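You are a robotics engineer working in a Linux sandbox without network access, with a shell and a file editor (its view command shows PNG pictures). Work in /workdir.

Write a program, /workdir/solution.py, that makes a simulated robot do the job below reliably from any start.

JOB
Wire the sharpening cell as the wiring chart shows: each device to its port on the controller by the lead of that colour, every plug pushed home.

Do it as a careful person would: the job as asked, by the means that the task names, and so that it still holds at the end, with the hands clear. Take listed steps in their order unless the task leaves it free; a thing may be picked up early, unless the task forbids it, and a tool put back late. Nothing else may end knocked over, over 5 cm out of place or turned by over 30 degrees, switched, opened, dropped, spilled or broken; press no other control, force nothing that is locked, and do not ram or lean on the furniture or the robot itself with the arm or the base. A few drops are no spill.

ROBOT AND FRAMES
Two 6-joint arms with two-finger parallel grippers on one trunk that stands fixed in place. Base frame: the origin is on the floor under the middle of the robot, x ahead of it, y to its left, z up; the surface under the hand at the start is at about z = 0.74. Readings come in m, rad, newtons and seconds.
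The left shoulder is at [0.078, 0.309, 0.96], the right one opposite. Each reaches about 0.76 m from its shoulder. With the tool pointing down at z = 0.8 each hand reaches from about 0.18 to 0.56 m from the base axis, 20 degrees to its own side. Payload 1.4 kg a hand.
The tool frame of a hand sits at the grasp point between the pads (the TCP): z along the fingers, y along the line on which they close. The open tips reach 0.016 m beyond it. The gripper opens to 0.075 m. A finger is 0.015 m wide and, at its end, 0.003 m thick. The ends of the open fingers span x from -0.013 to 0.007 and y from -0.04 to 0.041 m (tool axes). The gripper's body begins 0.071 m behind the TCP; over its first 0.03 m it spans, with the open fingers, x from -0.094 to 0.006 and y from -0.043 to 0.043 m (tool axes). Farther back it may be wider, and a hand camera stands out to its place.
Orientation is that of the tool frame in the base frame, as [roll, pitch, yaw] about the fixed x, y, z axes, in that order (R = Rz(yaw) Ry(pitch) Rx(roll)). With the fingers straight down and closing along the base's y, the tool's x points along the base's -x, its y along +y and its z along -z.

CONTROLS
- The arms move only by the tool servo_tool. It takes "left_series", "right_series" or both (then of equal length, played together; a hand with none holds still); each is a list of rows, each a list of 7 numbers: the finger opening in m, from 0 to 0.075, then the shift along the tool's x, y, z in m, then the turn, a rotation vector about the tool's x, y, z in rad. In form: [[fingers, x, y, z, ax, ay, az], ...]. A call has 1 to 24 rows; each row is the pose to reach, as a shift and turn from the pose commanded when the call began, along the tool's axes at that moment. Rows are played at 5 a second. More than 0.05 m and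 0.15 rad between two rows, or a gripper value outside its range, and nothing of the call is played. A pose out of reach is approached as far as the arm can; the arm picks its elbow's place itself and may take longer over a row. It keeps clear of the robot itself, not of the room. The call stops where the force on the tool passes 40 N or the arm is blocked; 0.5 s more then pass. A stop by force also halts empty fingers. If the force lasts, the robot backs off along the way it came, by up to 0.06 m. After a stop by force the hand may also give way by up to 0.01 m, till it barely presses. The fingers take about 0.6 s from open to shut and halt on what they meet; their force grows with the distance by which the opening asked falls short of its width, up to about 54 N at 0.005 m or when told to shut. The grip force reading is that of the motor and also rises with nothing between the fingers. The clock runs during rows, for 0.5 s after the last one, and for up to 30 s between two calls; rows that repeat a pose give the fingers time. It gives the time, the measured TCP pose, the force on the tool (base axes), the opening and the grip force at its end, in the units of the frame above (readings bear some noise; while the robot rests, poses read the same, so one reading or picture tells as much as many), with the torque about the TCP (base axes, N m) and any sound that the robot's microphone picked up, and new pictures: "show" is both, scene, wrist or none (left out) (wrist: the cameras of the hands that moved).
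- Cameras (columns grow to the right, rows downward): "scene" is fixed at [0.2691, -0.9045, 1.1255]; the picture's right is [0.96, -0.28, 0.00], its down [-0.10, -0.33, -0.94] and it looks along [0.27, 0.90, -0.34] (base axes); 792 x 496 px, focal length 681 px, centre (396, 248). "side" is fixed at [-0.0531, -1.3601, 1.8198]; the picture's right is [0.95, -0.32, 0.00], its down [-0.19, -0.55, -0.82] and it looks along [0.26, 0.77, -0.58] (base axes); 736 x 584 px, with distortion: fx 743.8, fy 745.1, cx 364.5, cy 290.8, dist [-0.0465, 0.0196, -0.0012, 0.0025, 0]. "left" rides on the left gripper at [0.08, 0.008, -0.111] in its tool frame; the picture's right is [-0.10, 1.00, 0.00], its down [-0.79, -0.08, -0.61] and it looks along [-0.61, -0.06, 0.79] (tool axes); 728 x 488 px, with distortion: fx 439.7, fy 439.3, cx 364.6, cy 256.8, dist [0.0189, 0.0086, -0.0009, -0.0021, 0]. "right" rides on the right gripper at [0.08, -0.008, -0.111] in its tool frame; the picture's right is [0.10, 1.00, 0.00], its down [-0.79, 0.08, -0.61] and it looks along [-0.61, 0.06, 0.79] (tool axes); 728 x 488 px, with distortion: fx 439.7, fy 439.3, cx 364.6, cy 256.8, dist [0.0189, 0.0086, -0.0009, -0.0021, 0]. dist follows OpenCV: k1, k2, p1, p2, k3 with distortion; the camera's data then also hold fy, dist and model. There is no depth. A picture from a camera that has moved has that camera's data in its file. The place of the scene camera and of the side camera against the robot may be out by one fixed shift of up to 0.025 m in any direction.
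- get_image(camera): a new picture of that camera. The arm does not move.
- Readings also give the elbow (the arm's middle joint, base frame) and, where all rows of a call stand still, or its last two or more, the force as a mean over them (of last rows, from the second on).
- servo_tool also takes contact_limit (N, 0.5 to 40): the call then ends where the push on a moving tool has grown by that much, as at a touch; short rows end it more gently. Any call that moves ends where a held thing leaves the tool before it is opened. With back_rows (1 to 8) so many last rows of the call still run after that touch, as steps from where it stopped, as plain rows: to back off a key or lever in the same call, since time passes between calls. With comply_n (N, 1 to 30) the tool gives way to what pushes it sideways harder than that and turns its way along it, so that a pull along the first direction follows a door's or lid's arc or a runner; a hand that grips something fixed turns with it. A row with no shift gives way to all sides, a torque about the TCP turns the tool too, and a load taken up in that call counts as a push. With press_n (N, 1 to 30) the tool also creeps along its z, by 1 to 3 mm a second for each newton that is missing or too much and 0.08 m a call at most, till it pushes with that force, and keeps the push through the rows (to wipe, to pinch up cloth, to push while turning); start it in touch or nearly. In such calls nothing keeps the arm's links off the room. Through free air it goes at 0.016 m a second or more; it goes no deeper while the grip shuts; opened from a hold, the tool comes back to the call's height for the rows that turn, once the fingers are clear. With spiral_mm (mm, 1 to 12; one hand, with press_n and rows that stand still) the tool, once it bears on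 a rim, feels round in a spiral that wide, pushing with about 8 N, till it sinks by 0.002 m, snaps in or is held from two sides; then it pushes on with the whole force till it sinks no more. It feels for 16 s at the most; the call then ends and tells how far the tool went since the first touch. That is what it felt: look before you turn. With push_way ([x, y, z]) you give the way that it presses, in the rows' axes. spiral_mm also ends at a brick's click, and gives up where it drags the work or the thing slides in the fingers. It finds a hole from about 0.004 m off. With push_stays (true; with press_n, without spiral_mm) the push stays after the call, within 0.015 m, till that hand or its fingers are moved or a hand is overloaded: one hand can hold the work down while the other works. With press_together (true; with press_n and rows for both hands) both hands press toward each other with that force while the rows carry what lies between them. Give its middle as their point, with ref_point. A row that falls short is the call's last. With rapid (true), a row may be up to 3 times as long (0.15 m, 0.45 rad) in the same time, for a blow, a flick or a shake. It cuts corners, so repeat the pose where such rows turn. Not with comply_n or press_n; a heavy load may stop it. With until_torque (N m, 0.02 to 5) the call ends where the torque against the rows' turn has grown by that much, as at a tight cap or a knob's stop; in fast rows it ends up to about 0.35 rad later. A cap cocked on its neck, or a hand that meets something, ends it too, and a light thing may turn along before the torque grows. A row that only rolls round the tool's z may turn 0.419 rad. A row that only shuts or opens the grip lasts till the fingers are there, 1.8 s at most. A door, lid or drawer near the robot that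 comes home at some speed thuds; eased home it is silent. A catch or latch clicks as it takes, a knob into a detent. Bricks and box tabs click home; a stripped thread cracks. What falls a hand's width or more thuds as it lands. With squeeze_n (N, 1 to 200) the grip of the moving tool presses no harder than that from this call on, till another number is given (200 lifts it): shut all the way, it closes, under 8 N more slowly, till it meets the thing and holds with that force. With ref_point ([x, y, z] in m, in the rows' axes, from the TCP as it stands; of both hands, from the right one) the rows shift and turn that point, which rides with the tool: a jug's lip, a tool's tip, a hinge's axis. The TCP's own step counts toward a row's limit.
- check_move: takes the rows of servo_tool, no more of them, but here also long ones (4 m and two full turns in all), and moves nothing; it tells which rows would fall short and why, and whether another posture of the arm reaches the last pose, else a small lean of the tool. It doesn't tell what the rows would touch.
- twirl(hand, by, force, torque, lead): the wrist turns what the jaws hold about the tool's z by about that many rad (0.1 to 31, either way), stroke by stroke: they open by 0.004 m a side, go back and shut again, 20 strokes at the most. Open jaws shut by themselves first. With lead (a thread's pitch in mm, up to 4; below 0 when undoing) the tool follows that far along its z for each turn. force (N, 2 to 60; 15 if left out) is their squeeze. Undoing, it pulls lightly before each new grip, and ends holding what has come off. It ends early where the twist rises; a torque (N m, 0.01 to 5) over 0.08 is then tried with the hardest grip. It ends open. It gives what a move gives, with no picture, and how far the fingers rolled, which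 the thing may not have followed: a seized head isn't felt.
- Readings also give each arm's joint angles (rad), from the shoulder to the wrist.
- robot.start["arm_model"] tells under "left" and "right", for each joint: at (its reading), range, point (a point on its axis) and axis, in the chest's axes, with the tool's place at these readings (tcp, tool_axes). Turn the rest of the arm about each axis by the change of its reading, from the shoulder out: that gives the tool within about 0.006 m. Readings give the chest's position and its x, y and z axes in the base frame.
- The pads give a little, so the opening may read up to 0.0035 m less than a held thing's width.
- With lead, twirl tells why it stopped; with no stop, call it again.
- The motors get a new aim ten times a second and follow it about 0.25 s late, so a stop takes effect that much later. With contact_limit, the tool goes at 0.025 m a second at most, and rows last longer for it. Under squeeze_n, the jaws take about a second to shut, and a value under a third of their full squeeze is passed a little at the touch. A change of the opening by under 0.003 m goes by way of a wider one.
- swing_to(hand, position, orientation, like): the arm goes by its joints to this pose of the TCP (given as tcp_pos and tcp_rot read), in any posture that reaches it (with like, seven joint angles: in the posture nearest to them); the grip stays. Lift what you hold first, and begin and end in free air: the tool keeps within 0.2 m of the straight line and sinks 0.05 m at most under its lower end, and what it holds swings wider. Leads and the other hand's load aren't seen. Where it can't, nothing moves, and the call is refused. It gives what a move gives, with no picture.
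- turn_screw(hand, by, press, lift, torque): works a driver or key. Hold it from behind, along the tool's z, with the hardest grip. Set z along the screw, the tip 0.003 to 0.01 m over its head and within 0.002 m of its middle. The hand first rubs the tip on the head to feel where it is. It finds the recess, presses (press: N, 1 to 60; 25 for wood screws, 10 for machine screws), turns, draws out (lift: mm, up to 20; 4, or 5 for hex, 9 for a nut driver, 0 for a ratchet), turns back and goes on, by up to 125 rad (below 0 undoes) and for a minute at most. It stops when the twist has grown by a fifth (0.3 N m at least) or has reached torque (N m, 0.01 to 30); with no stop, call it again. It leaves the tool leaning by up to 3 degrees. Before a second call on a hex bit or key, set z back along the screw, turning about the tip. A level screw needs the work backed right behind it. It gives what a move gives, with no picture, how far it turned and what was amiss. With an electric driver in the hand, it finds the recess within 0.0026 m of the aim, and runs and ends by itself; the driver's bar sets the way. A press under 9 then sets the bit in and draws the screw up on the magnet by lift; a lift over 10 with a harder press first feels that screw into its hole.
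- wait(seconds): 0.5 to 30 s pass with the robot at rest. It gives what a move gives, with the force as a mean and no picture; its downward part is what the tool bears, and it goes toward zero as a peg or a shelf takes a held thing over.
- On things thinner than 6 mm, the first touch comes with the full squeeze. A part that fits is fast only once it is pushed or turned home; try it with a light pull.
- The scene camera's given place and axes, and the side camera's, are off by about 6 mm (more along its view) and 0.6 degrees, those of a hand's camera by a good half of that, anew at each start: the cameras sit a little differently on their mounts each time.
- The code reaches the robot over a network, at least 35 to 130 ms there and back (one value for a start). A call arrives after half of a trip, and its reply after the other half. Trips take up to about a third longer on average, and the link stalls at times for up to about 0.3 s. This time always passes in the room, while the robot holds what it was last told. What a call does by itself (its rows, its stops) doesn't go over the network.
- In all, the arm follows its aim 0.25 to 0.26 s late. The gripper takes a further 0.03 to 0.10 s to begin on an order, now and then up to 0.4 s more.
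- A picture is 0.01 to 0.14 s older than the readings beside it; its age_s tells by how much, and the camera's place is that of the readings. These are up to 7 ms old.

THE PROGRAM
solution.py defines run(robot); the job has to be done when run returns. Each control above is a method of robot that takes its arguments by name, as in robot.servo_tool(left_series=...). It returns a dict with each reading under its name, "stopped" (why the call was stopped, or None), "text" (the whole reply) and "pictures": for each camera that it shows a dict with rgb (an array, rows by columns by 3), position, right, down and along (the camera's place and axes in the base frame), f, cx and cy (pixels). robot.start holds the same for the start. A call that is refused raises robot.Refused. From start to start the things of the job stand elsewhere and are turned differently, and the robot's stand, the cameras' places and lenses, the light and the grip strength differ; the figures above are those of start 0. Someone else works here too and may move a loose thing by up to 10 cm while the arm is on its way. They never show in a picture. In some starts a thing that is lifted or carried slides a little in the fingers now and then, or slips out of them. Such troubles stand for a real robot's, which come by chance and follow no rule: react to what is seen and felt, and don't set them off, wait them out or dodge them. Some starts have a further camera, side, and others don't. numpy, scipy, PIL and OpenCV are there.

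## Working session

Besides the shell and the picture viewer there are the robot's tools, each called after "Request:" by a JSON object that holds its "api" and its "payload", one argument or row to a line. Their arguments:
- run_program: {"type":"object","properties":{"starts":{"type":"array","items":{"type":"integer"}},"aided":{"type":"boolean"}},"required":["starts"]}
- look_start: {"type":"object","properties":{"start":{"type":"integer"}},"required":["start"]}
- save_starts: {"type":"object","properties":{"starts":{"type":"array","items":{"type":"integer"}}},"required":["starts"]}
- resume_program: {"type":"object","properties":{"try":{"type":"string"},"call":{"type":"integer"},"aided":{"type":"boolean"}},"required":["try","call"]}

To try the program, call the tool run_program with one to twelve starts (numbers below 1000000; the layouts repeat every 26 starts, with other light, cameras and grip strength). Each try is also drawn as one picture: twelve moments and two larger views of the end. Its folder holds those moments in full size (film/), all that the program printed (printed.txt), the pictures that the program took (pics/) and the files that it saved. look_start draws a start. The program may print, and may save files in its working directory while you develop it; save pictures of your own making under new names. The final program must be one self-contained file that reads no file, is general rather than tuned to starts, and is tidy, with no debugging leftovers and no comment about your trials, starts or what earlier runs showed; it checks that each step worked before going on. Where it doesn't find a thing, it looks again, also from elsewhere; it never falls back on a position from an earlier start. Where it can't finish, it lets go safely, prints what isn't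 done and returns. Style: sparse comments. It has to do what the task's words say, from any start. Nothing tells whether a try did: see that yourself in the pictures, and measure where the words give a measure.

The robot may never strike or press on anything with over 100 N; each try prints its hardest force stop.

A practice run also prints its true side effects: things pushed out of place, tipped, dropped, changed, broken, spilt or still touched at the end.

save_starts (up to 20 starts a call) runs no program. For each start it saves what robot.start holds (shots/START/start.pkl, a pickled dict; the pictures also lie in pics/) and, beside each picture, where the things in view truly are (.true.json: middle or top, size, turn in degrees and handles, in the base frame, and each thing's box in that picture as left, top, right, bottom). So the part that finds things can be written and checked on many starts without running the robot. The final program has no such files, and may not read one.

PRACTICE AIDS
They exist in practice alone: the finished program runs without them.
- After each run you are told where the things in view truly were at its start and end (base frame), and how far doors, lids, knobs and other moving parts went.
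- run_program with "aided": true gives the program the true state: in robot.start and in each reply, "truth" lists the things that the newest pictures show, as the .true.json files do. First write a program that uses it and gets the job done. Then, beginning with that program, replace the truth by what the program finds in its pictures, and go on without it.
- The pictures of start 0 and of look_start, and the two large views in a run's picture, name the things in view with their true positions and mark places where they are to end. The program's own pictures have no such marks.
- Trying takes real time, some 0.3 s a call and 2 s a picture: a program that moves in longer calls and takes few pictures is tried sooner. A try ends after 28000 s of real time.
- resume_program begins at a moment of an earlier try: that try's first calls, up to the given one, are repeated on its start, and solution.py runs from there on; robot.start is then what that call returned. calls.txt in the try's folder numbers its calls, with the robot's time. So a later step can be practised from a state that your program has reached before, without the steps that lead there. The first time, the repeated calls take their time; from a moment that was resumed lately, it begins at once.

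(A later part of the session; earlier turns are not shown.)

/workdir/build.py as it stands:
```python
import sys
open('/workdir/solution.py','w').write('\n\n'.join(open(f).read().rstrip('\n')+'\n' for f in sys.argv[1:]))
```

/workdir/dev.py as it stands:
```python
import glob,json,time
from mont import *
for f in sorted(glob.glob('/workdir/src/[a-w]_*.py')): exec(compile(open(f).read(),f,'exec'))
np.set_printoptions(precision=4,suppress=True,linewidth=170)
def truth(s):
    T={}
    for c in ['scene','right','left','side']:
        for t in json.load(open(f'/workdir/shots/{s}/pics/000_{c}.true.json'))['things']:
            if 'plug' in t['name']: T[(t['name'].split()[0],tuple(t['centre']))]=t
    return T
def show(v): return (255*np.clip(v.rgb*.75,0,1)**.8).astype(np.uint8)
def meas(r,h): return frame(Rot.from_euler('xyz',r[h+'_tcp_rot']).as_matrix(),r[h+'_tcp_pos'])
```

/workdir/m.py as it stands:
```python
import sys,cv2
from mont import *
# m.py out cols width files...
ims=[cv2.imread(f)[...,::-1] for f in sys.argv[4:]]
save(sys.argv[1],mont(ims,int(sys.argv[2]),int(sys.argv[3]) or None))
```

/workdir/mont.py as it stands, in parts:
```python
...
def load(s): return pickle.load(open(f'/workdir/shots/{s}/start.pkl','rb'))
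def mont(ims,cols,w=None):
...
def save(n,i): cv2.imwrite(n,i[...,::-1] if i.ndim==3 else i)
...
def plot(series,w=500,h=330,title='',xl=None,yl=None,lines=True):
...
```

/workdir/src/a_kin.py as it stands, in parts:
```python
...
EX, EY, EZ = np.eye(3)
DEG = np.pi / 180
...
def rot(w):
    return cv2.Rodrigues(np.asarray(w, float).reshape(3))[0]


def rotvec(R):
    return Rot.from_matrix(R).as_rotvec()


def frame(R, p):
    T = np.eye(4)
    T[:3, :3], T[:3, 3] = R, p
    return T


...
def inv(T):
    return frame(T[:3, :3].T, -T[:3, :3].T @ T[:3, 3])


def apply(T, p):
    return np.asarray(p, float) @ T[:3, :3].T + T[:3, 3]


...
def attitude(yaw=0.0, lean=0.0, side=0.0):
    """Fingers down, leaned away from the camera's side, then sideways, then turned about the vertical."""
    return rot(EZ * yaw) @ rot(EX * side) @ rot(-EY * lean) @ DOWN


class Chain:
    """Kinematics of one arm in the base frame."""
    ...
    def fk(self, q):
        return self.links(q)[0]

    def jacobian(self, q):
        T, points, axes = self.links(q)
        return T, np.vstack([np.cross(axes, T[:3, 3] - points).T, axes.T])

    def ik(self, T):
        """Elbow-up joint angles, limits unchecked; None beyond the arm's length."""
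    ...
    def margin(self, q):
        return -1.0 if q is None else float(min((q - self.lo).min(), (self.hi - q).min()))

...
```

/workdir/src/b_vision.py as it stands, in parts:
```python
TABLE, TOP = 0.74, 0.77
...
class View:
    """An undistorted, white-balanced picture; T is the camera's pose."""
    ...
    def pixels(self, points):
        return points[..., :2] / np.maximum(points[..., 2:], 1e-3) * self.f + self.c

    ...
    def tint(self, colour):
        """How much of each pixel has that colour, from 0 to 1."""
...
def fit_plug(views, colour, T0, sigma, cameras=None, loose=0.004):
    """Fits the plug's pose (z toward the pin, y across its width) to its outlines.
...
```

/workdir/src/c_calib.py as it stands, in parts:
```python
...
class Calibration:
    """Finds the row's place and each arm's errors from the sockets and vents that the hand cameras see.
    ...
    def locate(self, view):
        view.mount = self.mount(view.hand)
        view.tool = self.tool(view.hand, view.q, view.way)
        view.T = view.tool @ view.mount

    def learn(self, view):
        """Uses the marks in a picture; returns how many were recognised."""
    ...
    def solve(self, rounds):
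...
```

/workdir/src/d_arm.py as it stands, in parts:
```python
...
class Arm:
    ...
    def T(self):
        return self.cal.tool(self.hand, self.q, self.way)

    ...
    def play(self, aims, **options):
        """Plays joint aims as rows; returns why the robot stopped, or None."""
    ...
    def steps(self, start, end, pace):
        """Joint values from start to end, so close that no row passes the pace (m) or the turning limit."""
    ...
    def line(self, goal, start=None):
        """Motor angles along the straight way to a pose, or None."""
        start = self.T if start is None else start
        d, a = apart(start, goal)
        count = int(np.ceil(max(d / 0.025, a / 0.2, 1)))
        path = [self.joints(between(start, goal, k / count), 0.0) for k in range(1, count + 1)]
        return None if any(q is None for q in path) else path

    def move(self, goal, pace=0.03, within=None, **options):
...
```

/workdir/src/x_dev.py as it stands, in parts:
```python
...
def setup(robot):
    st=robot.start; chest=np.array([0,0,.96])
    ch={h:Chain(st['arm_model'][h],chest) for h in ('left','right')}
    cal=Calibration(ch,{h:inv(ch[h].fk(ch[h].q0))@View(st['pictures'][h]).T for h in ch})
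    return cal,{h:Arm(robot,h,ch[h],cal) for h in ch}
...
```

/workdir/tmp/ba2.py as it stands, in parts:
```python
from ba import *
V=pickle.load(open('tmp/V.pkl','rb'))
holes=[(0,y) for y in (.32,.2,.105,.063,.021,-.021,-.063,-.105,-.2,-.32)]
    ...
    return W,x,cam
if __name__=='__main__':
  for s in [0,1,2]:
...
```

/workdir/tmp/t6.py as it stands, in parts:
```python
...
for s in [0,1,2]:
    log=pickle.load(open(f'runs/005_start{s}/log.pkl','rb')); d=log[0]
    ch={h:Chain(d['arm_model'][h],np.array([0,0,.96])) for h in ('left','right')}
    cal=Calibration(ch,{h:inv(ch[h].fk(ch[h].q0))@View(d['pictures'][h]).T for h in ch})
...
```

Request:
{"api": "resume_program", "payload": {
  "try": "011_start0",
  "call": 110
}}

```text
start 0: the program ran to its end; ended at 158 s after 6 calls; force stops 0; side effects: wc green lead b is still touched; wc green lead is still touched; picture: runs/012_start0/film.png
truly, at the start (base frame, m): blue lead middle [0.611, 0.245, 0.742]; blue plug middle [0.493, 0.282, 0.745], turned -73.0 degrees; blue plug middle [0.534, 0.148, 0.745], turned -73.0 degrees; yellow lead middle [0.556, 0.051, 0.743]; yellow plug middle [0.448, 0.116, 0.746], turned -87.0 degrees; yellow plug middle [0.455, -0.023, 0.746], turned -87.0 degrees; green lead middle [0.557, -0.129, 0.743]; green plug middle [0.448, -0.066, 0.746], turned -86.0 degrees; green plug middle [0.457, -0.206, 0.746], turned -86.0 degrees; red lead middle [0.613, -0.397, 0.743]; red plug middle [0.544, -0.294, 0.746], turned -112.0 degrees; red plug middle [0.492, -0.424, 0.746], turned -112.0 degrees; door lever middle [0.039, 0.572, 1.021], turned to -0.0 degrees (shut 0.0, open 40.0)
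truly, at the end (base frame, m): blue lead middle [0.611, 0.245, 0.742]; blue plug middle [0.493, 0.282, 0.745], turned -73.0 degrees; blue plug middle [0.534, 0.148, 0.745], turned -73.0 degrees; yellow lead middle [0.556, 0.051, 0.743]; yellow plug middle [0.448, 0.116, 0.746], turned -87.0 degrees; yellow plug middle [0.455, -0.023, 0.746], turned -87.0 degrees; green lead middle [0.353, 0.007, 0.823]; green plug middle [0.411, -0.045, 0.746], turned -110.0 degrees; green plug middle [0.304, -0.056, 0.795], turned -79.0 degrees; red lead middle [0.613, -0.397, 0.743]; red plug middle [0.544, -0.294, 0.746], turned -112.0 degrees; red plug middle [0.492, -0.424, 0.746], turned -112.0 degrees; door lever middle [0.039, 0.572, 1.021], turned to -0.0 degrees (shut 0.0, open 40.0); wiring chart middle [0.741, -0.093, 0.888], turned -90.0 degrees
truly, parts that move: door lever turns from 0 (shut) to 40 (open) degrees: -0 at the start, -0 to -0 on the way, -0 at the end
a tip-socket [-1.6 -0.5  5.6] axis [-0.004 -0.001 -1.   ] F [-0.6 -0.9 -1.3] gap 0.0118
None ['time_s: 140.1', 'right_tcp_pos: [0.299, -0.0568, 0.8181]', 'right_tcp_rot: [3.124, 0.504, -2.962]', 'right_wrist_force: [-0.4, -1.1, 5.2]', 'right_mean force: [0.13, -0.52, 1.37]', 'right_wrist_torque: [-0.05, 0.08, 0.0]', 'right_finger_gap: 0.0118', 'right_finger_force: 54.4', 'right_joint angles: [0.866, 0.244, 0.0, 2.271, 0.211, 1.869, 0.618]', 'right_elbow: [0.1154, -0.2373, 1.2161]', "right joints allow a turn about the tool's z of: [1.396, -2.793]"]
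b tip-socket [ 4.3  6.9 -5.1] axis [ 0.016  0.022 -1.   ] F [-0.4 -1.1  5.2] gap 0.0118
None ['time_s: 157.7', 'right_tcp_pos: [0.2992, -0.0593, 0.8175]', 'right_tcp_rot: [3.084, 0.531, -2.968]', 'right_wrist_force: [-1.1, 0.4, 6.0]', 'right_mean force: [-2.09, -0.72, 8.16]', 'right_wrist_torque: [0.04, 0.07, 0.03]', 'right_finger_gap: 0.0118', 'right_finger_force: 54.3', 'right_joint angles: [0.852, 0.215, 0.0, 2.328, 0.136, 1.847, 0.599]', 'right_elbow: [0.1112, -0.2436, 1.2166]', "right hand out of reach, approached as far as the arm can: row 3, 6, 8 (row 3: the arm would meet the robot's body; short by 0.0 m and 0.0 rad)", "right joints allow a turn about the tool's z of: [0.0, -2.443]", 'the right tool went since the first touch: [0.0002, -0.0018, -0.0002]']
c tip-socket [ 5.4  6.5 -5.1] axis [ 0.034  0.061 -0.998] F [-1.1  0.4  6. ] gap 0.0118
{'the right tool went since the first touch', 'left_tcp_rot', 'right_finger_force', 'right_finger_gap', 'left_wrist_torque', 'right_joint angles', 'text', 'right_tcp_rot', 'right_wrist_force', 'left_elbow', 'time_s', 'right_mean force', 'right hand out of reach, approached as far as the arm can', 'left_finger_force', 'pictures', 'right_wrist_torque', 'stopped', 'right_elbow', 'left_joint angles', 'left_tcp_pos', 'right_tcp_pos', "right joints allow a turn about the tool's z of", 'chest position', 'left_finger_gap', 'left_mean force', 'left_wrist_force', 'chest axes'}
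```

```bash
cd /workdir/runs/012_start0; python3 /workdir/m.py /workdir/tmp/a.png 3 1500 a.png b.png c.png; cat printed.txt | head -c 1500
```

```text
a tip-socket [-1.6 -0.5  5.6] axis [-0.004 -0.001 -1.   ] F [-0.6 -0.9 -1.3] gap 0.0118
None ['time_s: 140.1', 'right_tcp_pos: [0.299, -0.0568, 0.8181]', 'right_tcp_rot: [3.124, 0.504, -2.962]', 'right_wrist_force: [-0.4, -1.1, 5.2]', 'right_mean force: [0.13, -0.52, 1.37]', 'right_wrist_torque: [-0.05, 0.08, 0.0]', 'right_finger_gap: 0.0118', 'right_finger_force: 54.4', 'right_joint angles: [0.866, 0.244, 0.0, 2.271, 0.211, 1.869, 0.618]', 'right_elbow: [0.1154, -0.2373, 1.2161]', "right joints allow a turn about the tool's z of: [1.396, -2.793]"]
b tip-socket [ 4.3  6.9 -5.1] axis [ 0.016  0.022 -1.   ] F [-0.4 -1.1  5.2] gap 0.0118
None ['time_s: 157.7', 'right_tcp_pos: [0.2992, -0.0593, 0.8175]', 'right_tcp_rot: [3.084, 0.531, -2.968]', 'right_wrist_force: [-1.1, 0.4, 6.0]', 'right_mean force: [-2.09, -0.72, 8.16]', 'right_wrist_torque: [0.04, 0.07, 0.03]', 'right_finger_gap: 0.0118', 'right_finger_force: 54.3', 'right_joint angles: [0.852, 0.215, 0.0, 2.328, 0.136, 1.847, 0.599]', 'right_elbow: [0.1112, -0.2436, 1.2166]', "right hand out of reach, approached as far as the arm can: row 3, 6, 8 (row 3: the arm would meet the robot's body; short by 0.0 m and 0.0 rad)", "right joints allow a turn about the tool's z of: [0.0, -2.443]", 'the right tool went since the first touch: [0.0002, -0.0018, -0.0002]']
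c tip-socket [ 5.4  6.5 -5.1] axis [ 0.034  0.061 -0.998] F [-1.1  0.4  6. ] gap 0.0118
{'the right tool went since the first touch', 'left_tcp_rot', 'right_finger_force',
```

View /workdir/tmp/a.png

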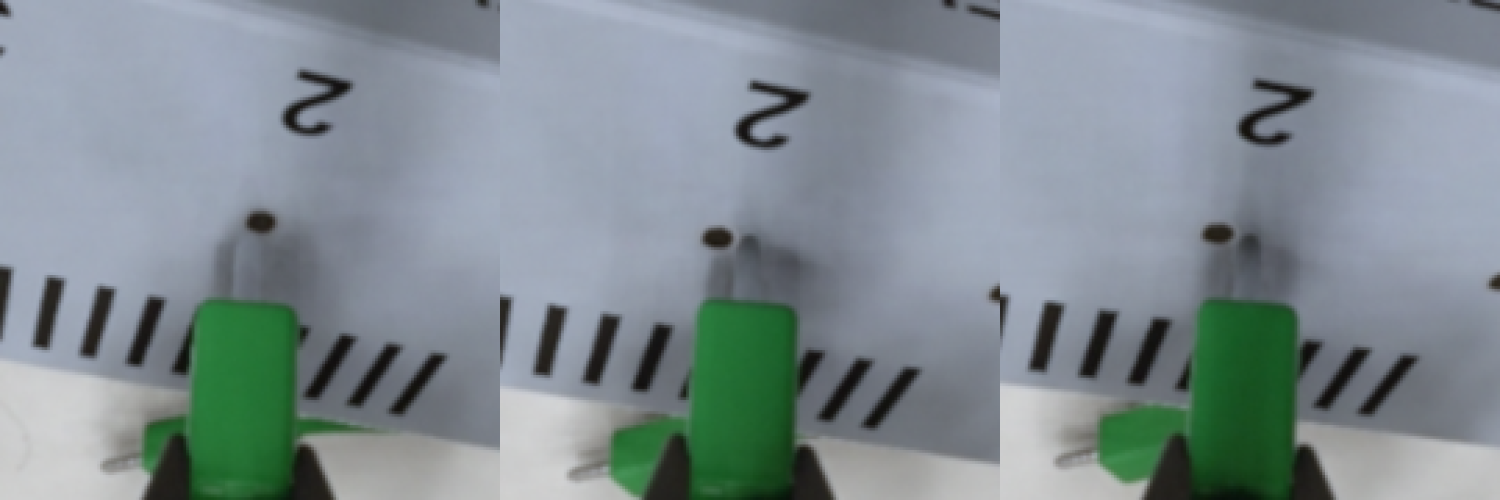

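```bash
cd /workdir
cat > tmp/t7.py <<'E'
from dev import *
def pic(f):
    d=json.load(open(f+'.json')); d['rgb']=cv2.imread(f+'.png')[...,::-1]; return d
S=pickle.load(open('runs/007_start0/state.pkl','rb'))
print(json.load(open('runs/007_start0/pics/060_right.json')))
d=pic('runs/007_start0/pics/060_right'); v=View(d)
x=S['x']['right']; M=S['mounts']['right']@frame(rot(x[30:33]),x[33:36])
H,g,b=fit_plug([v],'green',frame(rot(EY*90*DEG),[.009,0,.0095]),[.004,.001,.004,.01,.01,.01],[M]); print(H[:3,3],g,b)
u=v.pixels(v.fitted[:3,3]); print(u, v.fitted[:3,3]); r=int(u[1]); c=int(u[0])
for k in (-20,0): 
    print(d['rgb'][r+k,c-28:c-16].T); print(d['rgb'][r+k,c+18:c+30].T); print(v.tint('green')[r+k,c-28:c+30].round(2))
z=cv2.resize(d['rgb'][r-110:r+110,c-70:c+70],None,fx=5,fy=5,interpolation=cv2.INTER_NEAREST)
d2=pic('runs/011_start0/pics/'+sorted(f[-12:-4] for f in glob.glob('runs/011_start0/pics/*_left.png'))[-1])
save('tmp/a.png',np.hstack([z,cv2.resize(d2['rgb'][40:260,250:470],None,fx=5,fy=5,interpolation=cv2.INTER_NEAREST)]))
E
python3 tmp/t7.py; python3 - <<'E'
import pickle
L=pickle.load(open('/workdir/runs/005_start0/log.pkl','rb')); print(len(L),[k for k in L[3]])
E
```

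```text
{'position': [0.3933, -0.2174, 0.8654], 'right': [-0.1711, 0.9852, 0.0018], 'down': [0.7691, 0.1324, 0.6253], 'along': [0.6158, 0.1083, -0.7805], 'f': 439.7, 'cx': 364.6, 'cy': 256.8, 'fy': 439.3, 'dist': [0.0189, 0.0086, -0.0009, -0.0021, 0], 'model': 'radial', 'age_s': 0.037}
[0.0125 0.0008 0.0121] 0.9230769230769231 0.0
[373.5636 196.5253] [ 0.0029 -0.0193  0.1407]
[[58 58 56 56 55 51 48 44 42 48 56 47]
 [56 55 53 53 52 48 45 41 42 55 73 76]
 [39 38 37 37 36 33 30 27 26 33 43 37]]
[[17 18 18 20 19 18 19 22 32 50 60 62]
 [66 66 66 69 68 66 64 62 63 68 66 60]
 [19 20 20 22 21 19 18 19 25 37 42 41]]
[0.   0.   0.   0.   0.   0.   0.   0.   0.   0.   0.51 0.66 0.81 0.92 0.98 0.98 0.97 0.95 0.94 0.96 0.99 0.98 0.97 0.97 0.98 0.98 0.96 0.97 0.99 0.99 0.98 0.98 0.97
 0.98 1.   1.   1.   1.   1.   0.99 0.98 0.98 0.99 1.   0.99 0.99 0.99 0.97 0.98 1.   0.99 0.97 0.92 0.84 0.72 0.57 0.47 0.  ]
[[43 44 42 42 42 39 42 59 62 45 30 26]
 [40 40 38 39 37 36 43 68 82 76 71 72]
 [27 28 26 27 26 23 25 44 50 36 26 24]]
[[17 15 16 19 27 40 51 56 60 62 64 67]
 [63 60 58 57 55 56 56 55 57 58 60 62]
 [18 16 15 16 19 28 34 37 40 41 43 45]]
[0.   0.   0.   0.   0.   0.   0.   0.   0.59 0.71 0.84 0.94 0.98 0.99 0.98 0.95 0.94 0.96 0.99 1.   0.99 0.99 0.99 0.97 0.96 0.96 0.98 0.99 0.99 0.98 0.99 0.99 1.
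 0.99 1.   1.   0.99 0.98 1.   0.98 0.97 0.99 0.99 0.98 0.98 0.97 0.97 0.96 0.91 0.83 0.71 0.58 0.49 0.   0.   0.   0.   0.  ]
53 ['stopped', 'text', 'time_s', 'left_tcp_pos', 'left_tcp_rot', 'left_wrist_force', 'left_mean force', 'left_wrist_torque', 'left_finger_gap', 'left_finger_force', 'left_joint angles', 'left_elbow', 'right_tcp_pos', 'right_tcp_rot', 'right_wrist_force', 'right_mean force', 'right_wrist_torque', 'right_finger_gap', 'right_finger_force', 'right_joint angles', 'right_elbow', "left joints allow a turn about the tool's z of", 'chest position', 'chest axes', 'pictures', 'cmd', 'qc', 'hand']
```

View /workdir/tmp/a.png

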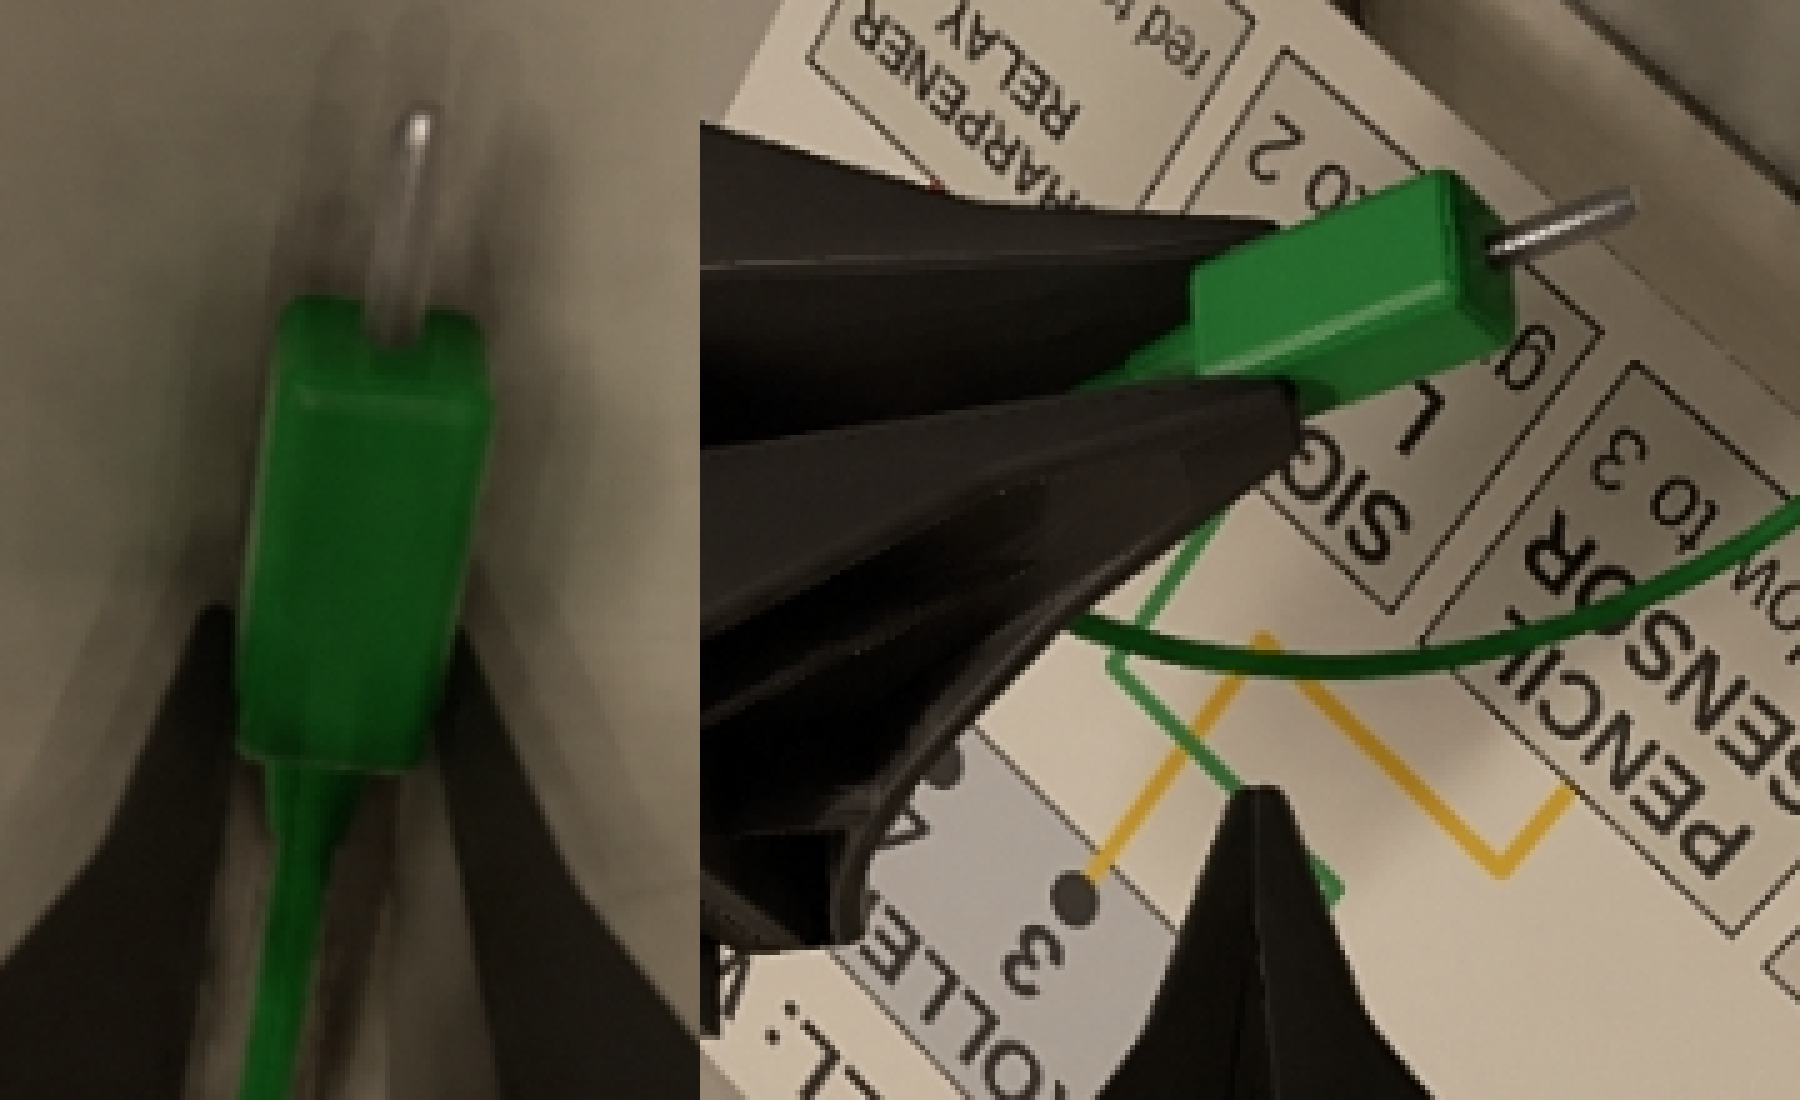

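```bash
cd /workdir && cat > tmp/t8.py <<'E'
from dev import *
X=[];Y=[]
for s in [0,1,2]:
    log=pickle.load(open(f'runs/005_start{s}/log.pkl','rb')); d=log[0]
    ch={h:Chain(d['arm_model'][h],np.array([0,0,.96])) for h in ('left','right')}
    for r in log[1:]:
        if 'qc' not in r or r['stopped']: continue
        h=r['hand']; q=ch[h].ik(meas(r,h)); T,J=ch[h].jacobian(q)
        tau=J.T@np.r_[r.get(h+'_mean force',r[h+'_wrist_force']),r[h+'_wrist_torque']]
        X.append(r['qc']-q);Y.append(tau)
X=np.array(X);Y=np.array(Y)
save('tmp/a.png',mont([plot([(X[:,j],Y[:,j])],lines=False,title=f'j{j} {np.polyfit(X[:,j],Y[:,j],1).round(2)}',w=420,h=300) for j in range(6)],3))
E
python3 tmp/t8.py; cat > tmp/t9.py <<'E'
from dev import *
def wire(im,v,lo,hi,row,col=(255,0,255),k=1):
    C=np.array([[x,y,z] for x in (lo[0],hi[0]) for y in (lo[1],hi[1]) for z in (lo[2],hi[2])])+[*row,0]
    P=apply(inv(v.T),C)
    if (P[:,2]<.03).any(): return
    U=v.pixels(P)*k+(k-1)/2
    for a in range(8):
        for b in (1,2,4):
            if not a&b: cv2.line(im,tuple(np.round(U[a]).astype(int).tolist()),tuple(np.round(U[a|b]).astype(int).tolist()),col,1,cv2.LINE_AA)
def views(s):
    log=pickle.load(open(f'runs/005_start{s}/log.pkl','rb')); d=log[0]
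    ch={h:Chain(d['arm_model'][h],np.array([0,0,.96])) for h in ('left','right')}
    Calibration.SPREAD[39:41]=.002; Calibration.MEAN[40]=-.005; Calibration.SPREAD[36:38]=.008
    cal=Calibration(ch,{h:inv(ch[h].fk(ch[h].q0))@View(d['pictures'][h]).T for h in ch})
    def mk(r,h):
        v=View(r['pictures'][h]); v.hand=h; v.q=ch[h].ik(meas(r,h)); v.way=np.tanh((r['qc']-v.q)/.005) if 'qc' in r else np.zeros(6); cal.locate(v); return v
    V=[]
    for h in ('right','left'): cal.learn(mk(d,h))
    for r in log[1:]:
        if r.get('pictures'): v=mk(r,r['hand']); cal.learn(v); v.im=show(v); v.rgb=v.grey=v.hue=v.sat=v.val=None; V.append(v)
    for v in V: cal.locate(v)
    return cal.place,[v.__dict__ for v in V]
if __name__=='__main__':
    P,V=views(2); pickle.dump((P,V),open('tmp/V.pkl','wb')); print(P)
    ims=[]
    for k,v in enumerate(V):
        i=v['im'].copy(); cv2.putText(i,str(k),(10,60),0,2,(255,0,255),3); ims.append(i)
    save('tmp/b.png',mont(ims,8,2000))
E
python3 tmp/t9.py
```

```text
[0.3989 0.019 ]
```

View /workdir/tmp/a.png

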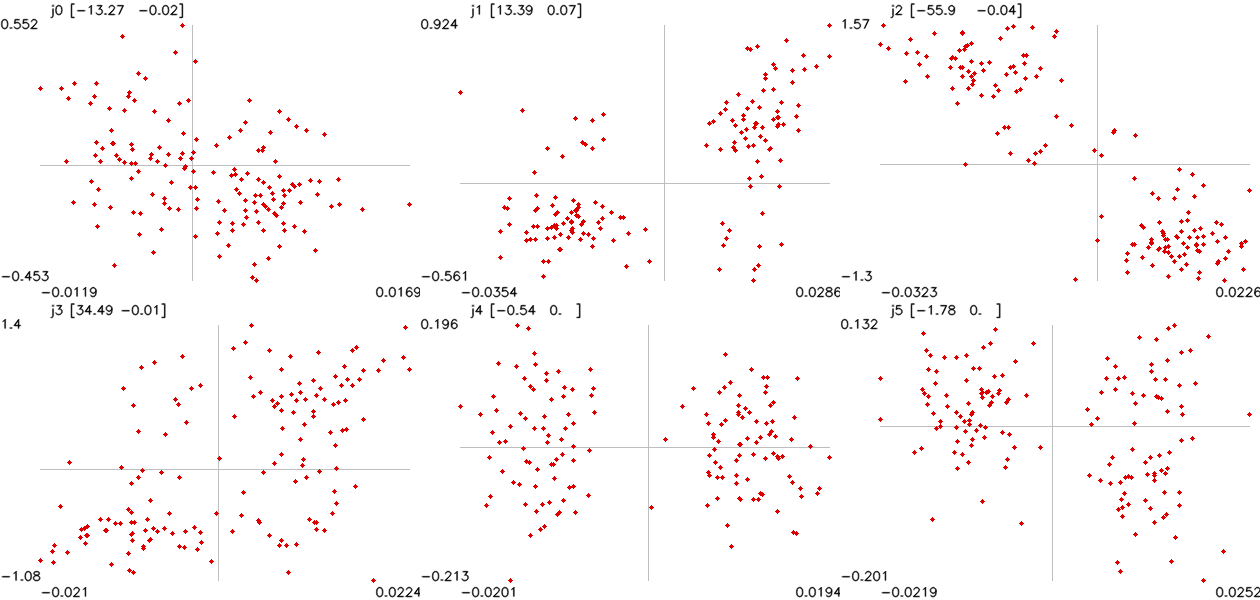

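View /workdir/tmp/b.png

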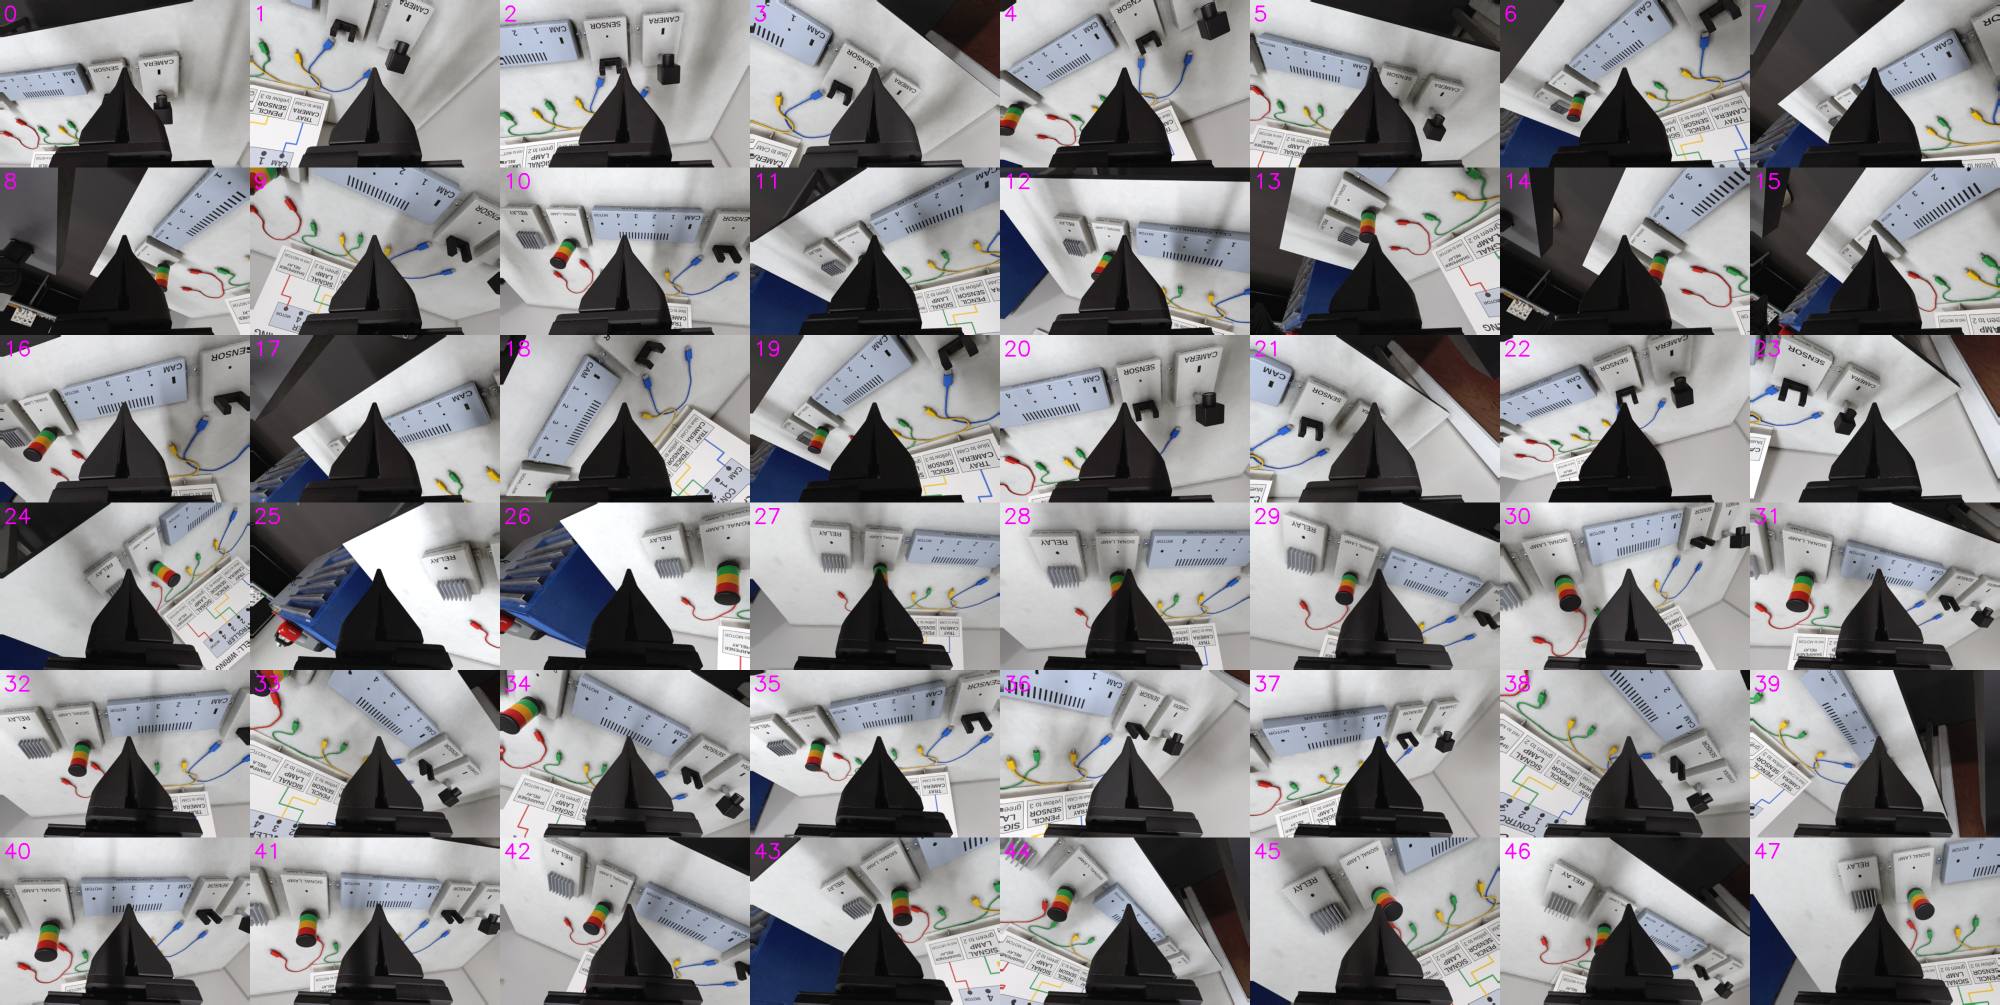

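```bash
cd /workdir && cat > tmp/t8.py <<'E'
from dev import *
D=[]
for s in [0,1,2]:
    log=pickle.load(open(f'runs/005_start{s}/log.pkl','rb')); d=log[0]
    ch={h:Chain(d['arm_model'][h],np.array([0,0,.96])) for h in ('left','right')}
    for r in log[1:]:
        if 'qc' not in r or r['stopped']: continue
        h=r['hand']; q=ch[h].ik(meas(r,h)); T,J=ch[h].jacobian(q)
        D.append((J,r['qc']-q,np.array(r.get(h+'_mean force',r[h+'_wrist_force'])),np.array(r[h+'_wrist_torque'])))
for L in (1e-3,.01,.03,.05,.1,.2,.5,1,3):
  for damp in (0,.02,.05):
    A=[];b=[]
    for J,e,F,M in D:
        Jw=J*np.r_[1,1,1,L,L,L][:,None]
        P=np.linalg.solve(Jw@Jw.T+(damp**2+1e-3**2)*np.eye(6),Jw)
        A.append(-P[:3]*e); b.append(F)
    A=np.vstack(A);b=np.concatenate(b); k=np.linalg.lstsq(A,b,rcond=None)[0]
    print(L,damp,k.round(1),np.std(A@k-b).round(2),np.std(b).round(2))
E
python3 tmp/t8.py; cat > tmp/t10.py <<'E'
from dev import *
sys.path.insert(0,'tmp'); from t9 import wire
P,V=pickle.load(open('tmp/V.pkl','rb'))
B=[((-.032,-.13,.74),(.048,.13,.77))]+[((-.035,y-.0425,.74),(.085,y+.0425,.77)) for y in (-.32,-.2,.2,.32)]
O=[((.04,-.22,.77),(.08,-.18,.88)),((.04,-.35,.77),(.08,-.29,.79)),((.05,.175,.77),(.07,.225,.815)),((.035,.303,.82),(.085,.337,.86))]
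ims=[]
for k in (20,23,42,45,16,47):
    v=View.__new__(View); v.__dict__.update(V[k]); im=cv2.resize(v.im,None,fx=2,fy=2,interpolation=cv2.INTER_CUBIC)
    for b in B: wire(im,v,*b,P,(0,200,255),2)
    for b in O: wire(im,v,*b,P,k=2)
    x={20:700,23:0,42:150,45:200,16:0,47:200}[k]; ims.append(im[:650,x:x+750])
save('tmp/a.png',mont(ims,3,2000))
E
python3 tmp/t10.py
```

```text
0.001 0 [20.1 23.3 59.6  6.1  0.9  0.9] 0.89 1.89
0.001 0.02 [ 22.2  15.1  92.    1.3   1.1 -15.9] 0.97 1.89
0.001 0.05 [ 22.7  15.4  93.5   1.    1.1 -17.1] 0.97 1.89
0.01 0 [16.6 23.9 15.4 -1.7 -0.1  0.4] 0.71 1.89
0.01 0.02 [21.3 18.  80.5  2.8  0.9 -0.7] 0.95 1.89
0.01 0.05 [ 22.5  16.   91.5   1.4   1.  -10.6] 0.96 1.89
0.03 0 [16.5 23.  14.5 -2.9  0.2  0.5] 0.74 1.89
0.03 0.02 [19.2 27.3 44.3  8.3  0.4  0.7] 0.82 1.89
0.03 0.05 [21.6 19.4 78.3  3.2  1.   0.2] 0.94 1.89
0.05 0 [16.5 22.9 14.4 -3.   0.2  0.5] 0.74 1.89
0.05 0.02 [18.  28.7 28.5  6.4 -1.   0.4] 0.71 1.89
0.05 0.05 [20.8 23.9 62.5  6.1  1.   1. ] 0.9 1.89
0.1 0 [16.5 22.9 14.3 -3.   0.2  0.5] 0.75 1.89
0.1 0.02 [17.1 26.3 19.1  1.3 -0.8  0.3] 0.67 1.89
0.1 0.05 [19.2 29.4 37.4  8.   0.   0.5] 0.76 1.89
0.2 0 [16.5 22.8 14.3 -3.   0.2  0.5] 0.75 1.89
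0.2 0.02 [16.8 24.5 16.3 -1.3 -0.   0.4] 0.69 1.89
0.2 0.05 [18.2 28.5 24.7  3.4 -0.8  0.3] 0.67 1.89
0.5 0 [16.5 22.8 14.3 -3.   0.2  0.5] 0.75 1.89
0.5 0.02 [16.7 23.7 15.4 -2.2  0.2  0.4] 0.71 1.89
0.5 0.05 [17.7 26.7 20.4  0.3  0.2  0.2] 0.65 1.89
1 0 [16.5 22.8 14.3 -3.   0.2  0.5] 0.75 1.89
1 0.02 [16.7 23.6 15.3 -2.4  0.3  0.4] 0.72 1.89
1 0.05 [17.6 26.3 19.8 -0.2  0.4  0.2] 0.65 1.89
3 0 [16.5 22.8 14.3 -3.   0.2  0.5] 0.75 1.89
3 0.02 [16.7 23.6 15.3 -2.4  0.3  0.4] 0.72 1.89
3 0.05 [17.6 26.2 19.6 -0.4  0.4  0.2] 0.65 1.89
```

View /workdir/tmp/a.png

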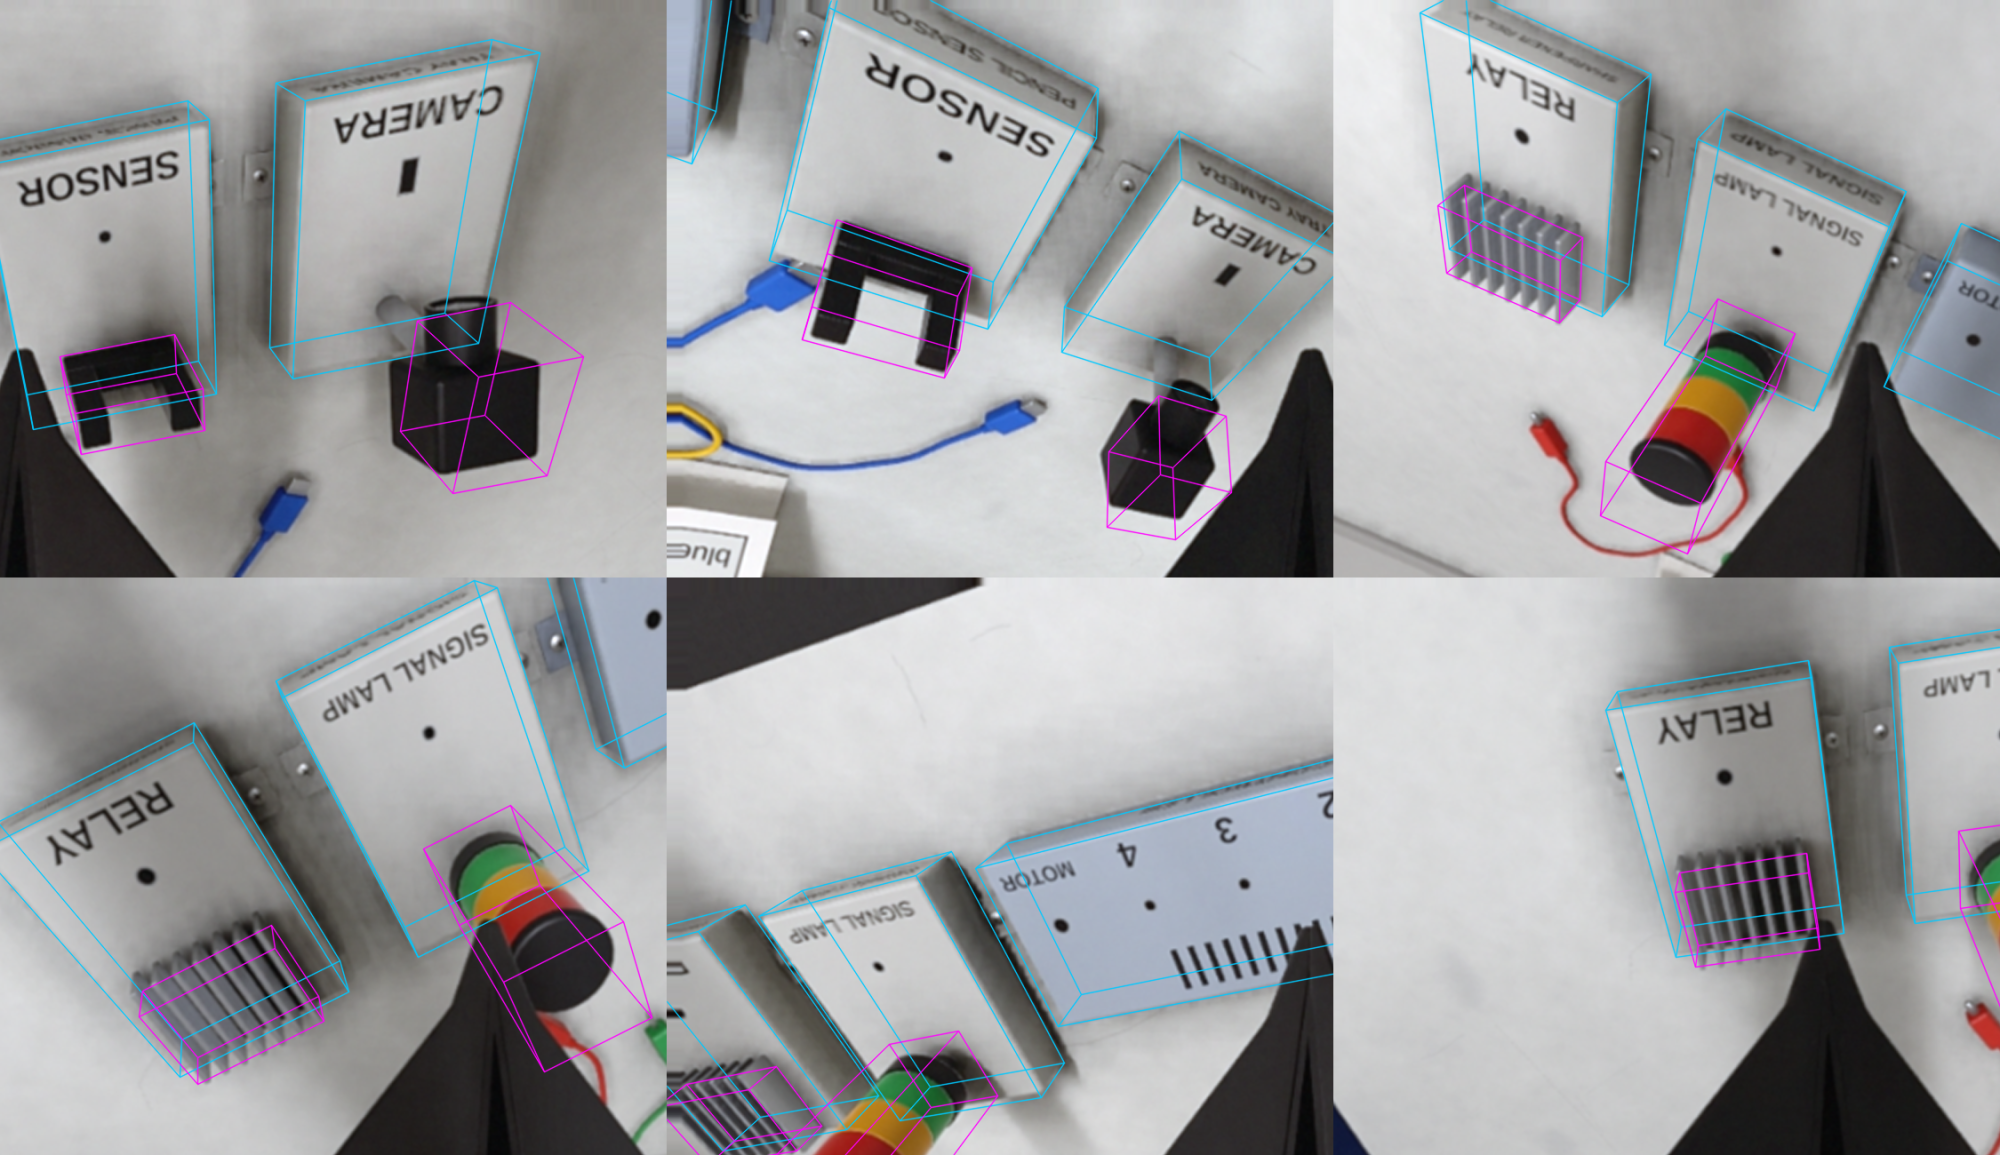

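```bash
cd /workdir && cat > src/y_exp5.py <<'E'
def run(robot):
    cal,arms=setup(robot); A=arms['right']; LOG=[]; rng=np.random.default_rng(0)
    A.opening=0.0
    for (x,y,yaw,lean) in [(.47,-.33,0,0),(.52,-.12,30,25),(.42,-.48,-60,15)]:
        R=attitude(yaw*DEG,lean*DEG)
        A.move(frame(R,[x,y,.92])); A.move(frame(R,[x,y,.775])); A.move(frame(R,[x,y,.748]),.004)
        q0=A.q.copy(); J=A.chain.jacobian(q0)[1][:3]
        for k in range(14):
            F=np.r_[rng.normal(0,2.,2),-rng.uniform(8,20)]
            aim=q0+J.T@F/np.array([80,80,80,40,15,15])
            s=A.play(A.steps(A.aim_q,aim,.01)+[aim]*3); r=A.reply
            LOG.append((A.q.copy(),A.aim_q.copy(),np.array(r.get('right_mean force',A.force)),np.array(r['right_wrist_torque']),F,s))
        A.move(frame(R,[x,y,.92]))
    pickle.dump(LOG,open('log.pkl','wb'))
    A.move(frame(attitude(20*DEG,10*DEG),[.33,-.15,.87]))
    C=[]
    for k in range(150):
        Ts=[]
        while len(Ts)<1:
            T=frame(attitude(rng.uniform(-70,120)*DEG,rng.uniform(0,55)*DEG,rng.uniform(-20,20)*DEG),[rng.uniform(.25,.34),rng.uniform(-.42,.1),rng.uniform(.78,.95)])
            if A.chain.margin(A.chain.ik(T))>.05: Ts.append(T)
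        rows=[[0.0,*D[:3,3].tolist(),*rotvec(D[:3,:3]).tolist()] for D in (inv(A.aim)@T for T in Ts)]
        r=robot.check_move(right_series=rows); C.append((Ts[0],r['text']))
    pickle.dump(C,open('check.pkl','wb'))
E
python3 build.py src/[a-d]_*.py src/x_dev.py src/y_exp5.py
```

```text
(no output)
```

Request:
{"api": "run_program", "payload": {
  "starts": [0]
}}

```text
start 0: the program ran to its end; ended at 130 s after 206 calls; force stops 0; side effects: none; picture: runs/013_start0/film.png
truly, at the start (base frame, m): blue lead middle [0.611, 0.245, 0.742]; blue plug middle [0.493, 0.282, 0.745], turned -73.0 degrees; blue plug middle [0.534, 0.148, 0.745], turned -73.0 degrees; yellow lead middle [0.556, 0.051, 0.743]; yellow plug middle [0.448, 0.116, 0.746], turned -87.0 degrees; yellow plug middle [0.455, -0.023, 0.746], turned -87.0 degrees; green lead middle [0.557, -0.129, 0.743]; green plug middle [0.448, -0.066, 0.746], turned -86.0 degrees; green plug middle [0.457, -0.206, 0.746], turned -86.0 degrees; red lead middle [0.613, -0.397, 0.743]; red plug middle [0.544, -0.294, 0.746], turned -112.0 degrees; red plug middle [0.492, -0.424, 0.746], turned -112.0 degrees; door lever middle [0.039, 0.572, 1.021], turned to -0.0 degrees (shut 0.0, open 40.0)
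truly, at the end (base frame, m): blue lead middle [0.611, 0.245, 0.742]; blue plug middle [0.493, 0.282, 0.745], turned -73.0 degrees; blue plug middle [0.534, 0.148, 0.745], turned -73.0 degrees; yellow lead middle [0.556, 0.051, 0.743]; yellow plug middle [0.448, 0.116, 0.746], turned -87.0 degrees; yellow plug middle [0.455, -0.023, 0.746], turned -87.0 degrees; green lead middle [0.557, -0.129, 0.743]; green plug middle [0.448, -0.066, 0.746], turned -86.0 degrees; green plug middle [0.457, -0.206, 0.746], turned -86.0 degrees; red lead middle [0.613, -0.397, 0.743]; red plug middle [0.544, -0.294, 0.746], turned -112.0 degrees; red plug middle [0.492, -0.424, 0.746], turned -112.0 degrees; door lever middle [0.039, 0.572, 1.021], turned to -0.0 degrees (shut 0.0, open 40.0); wiring chart middle [0.741, -0.093, 0.888], turned -90.0 degrees
truly, parts that move: door lever turns from 0 (shut) to 40 (open) degrees: -0 at the start, -0 to -0 on the way, -0 at the end; socket switch turns from -7 (shut) to 7 (open) degrees: -7 at the start, -7 to -7 on the way, -7 at the end
```

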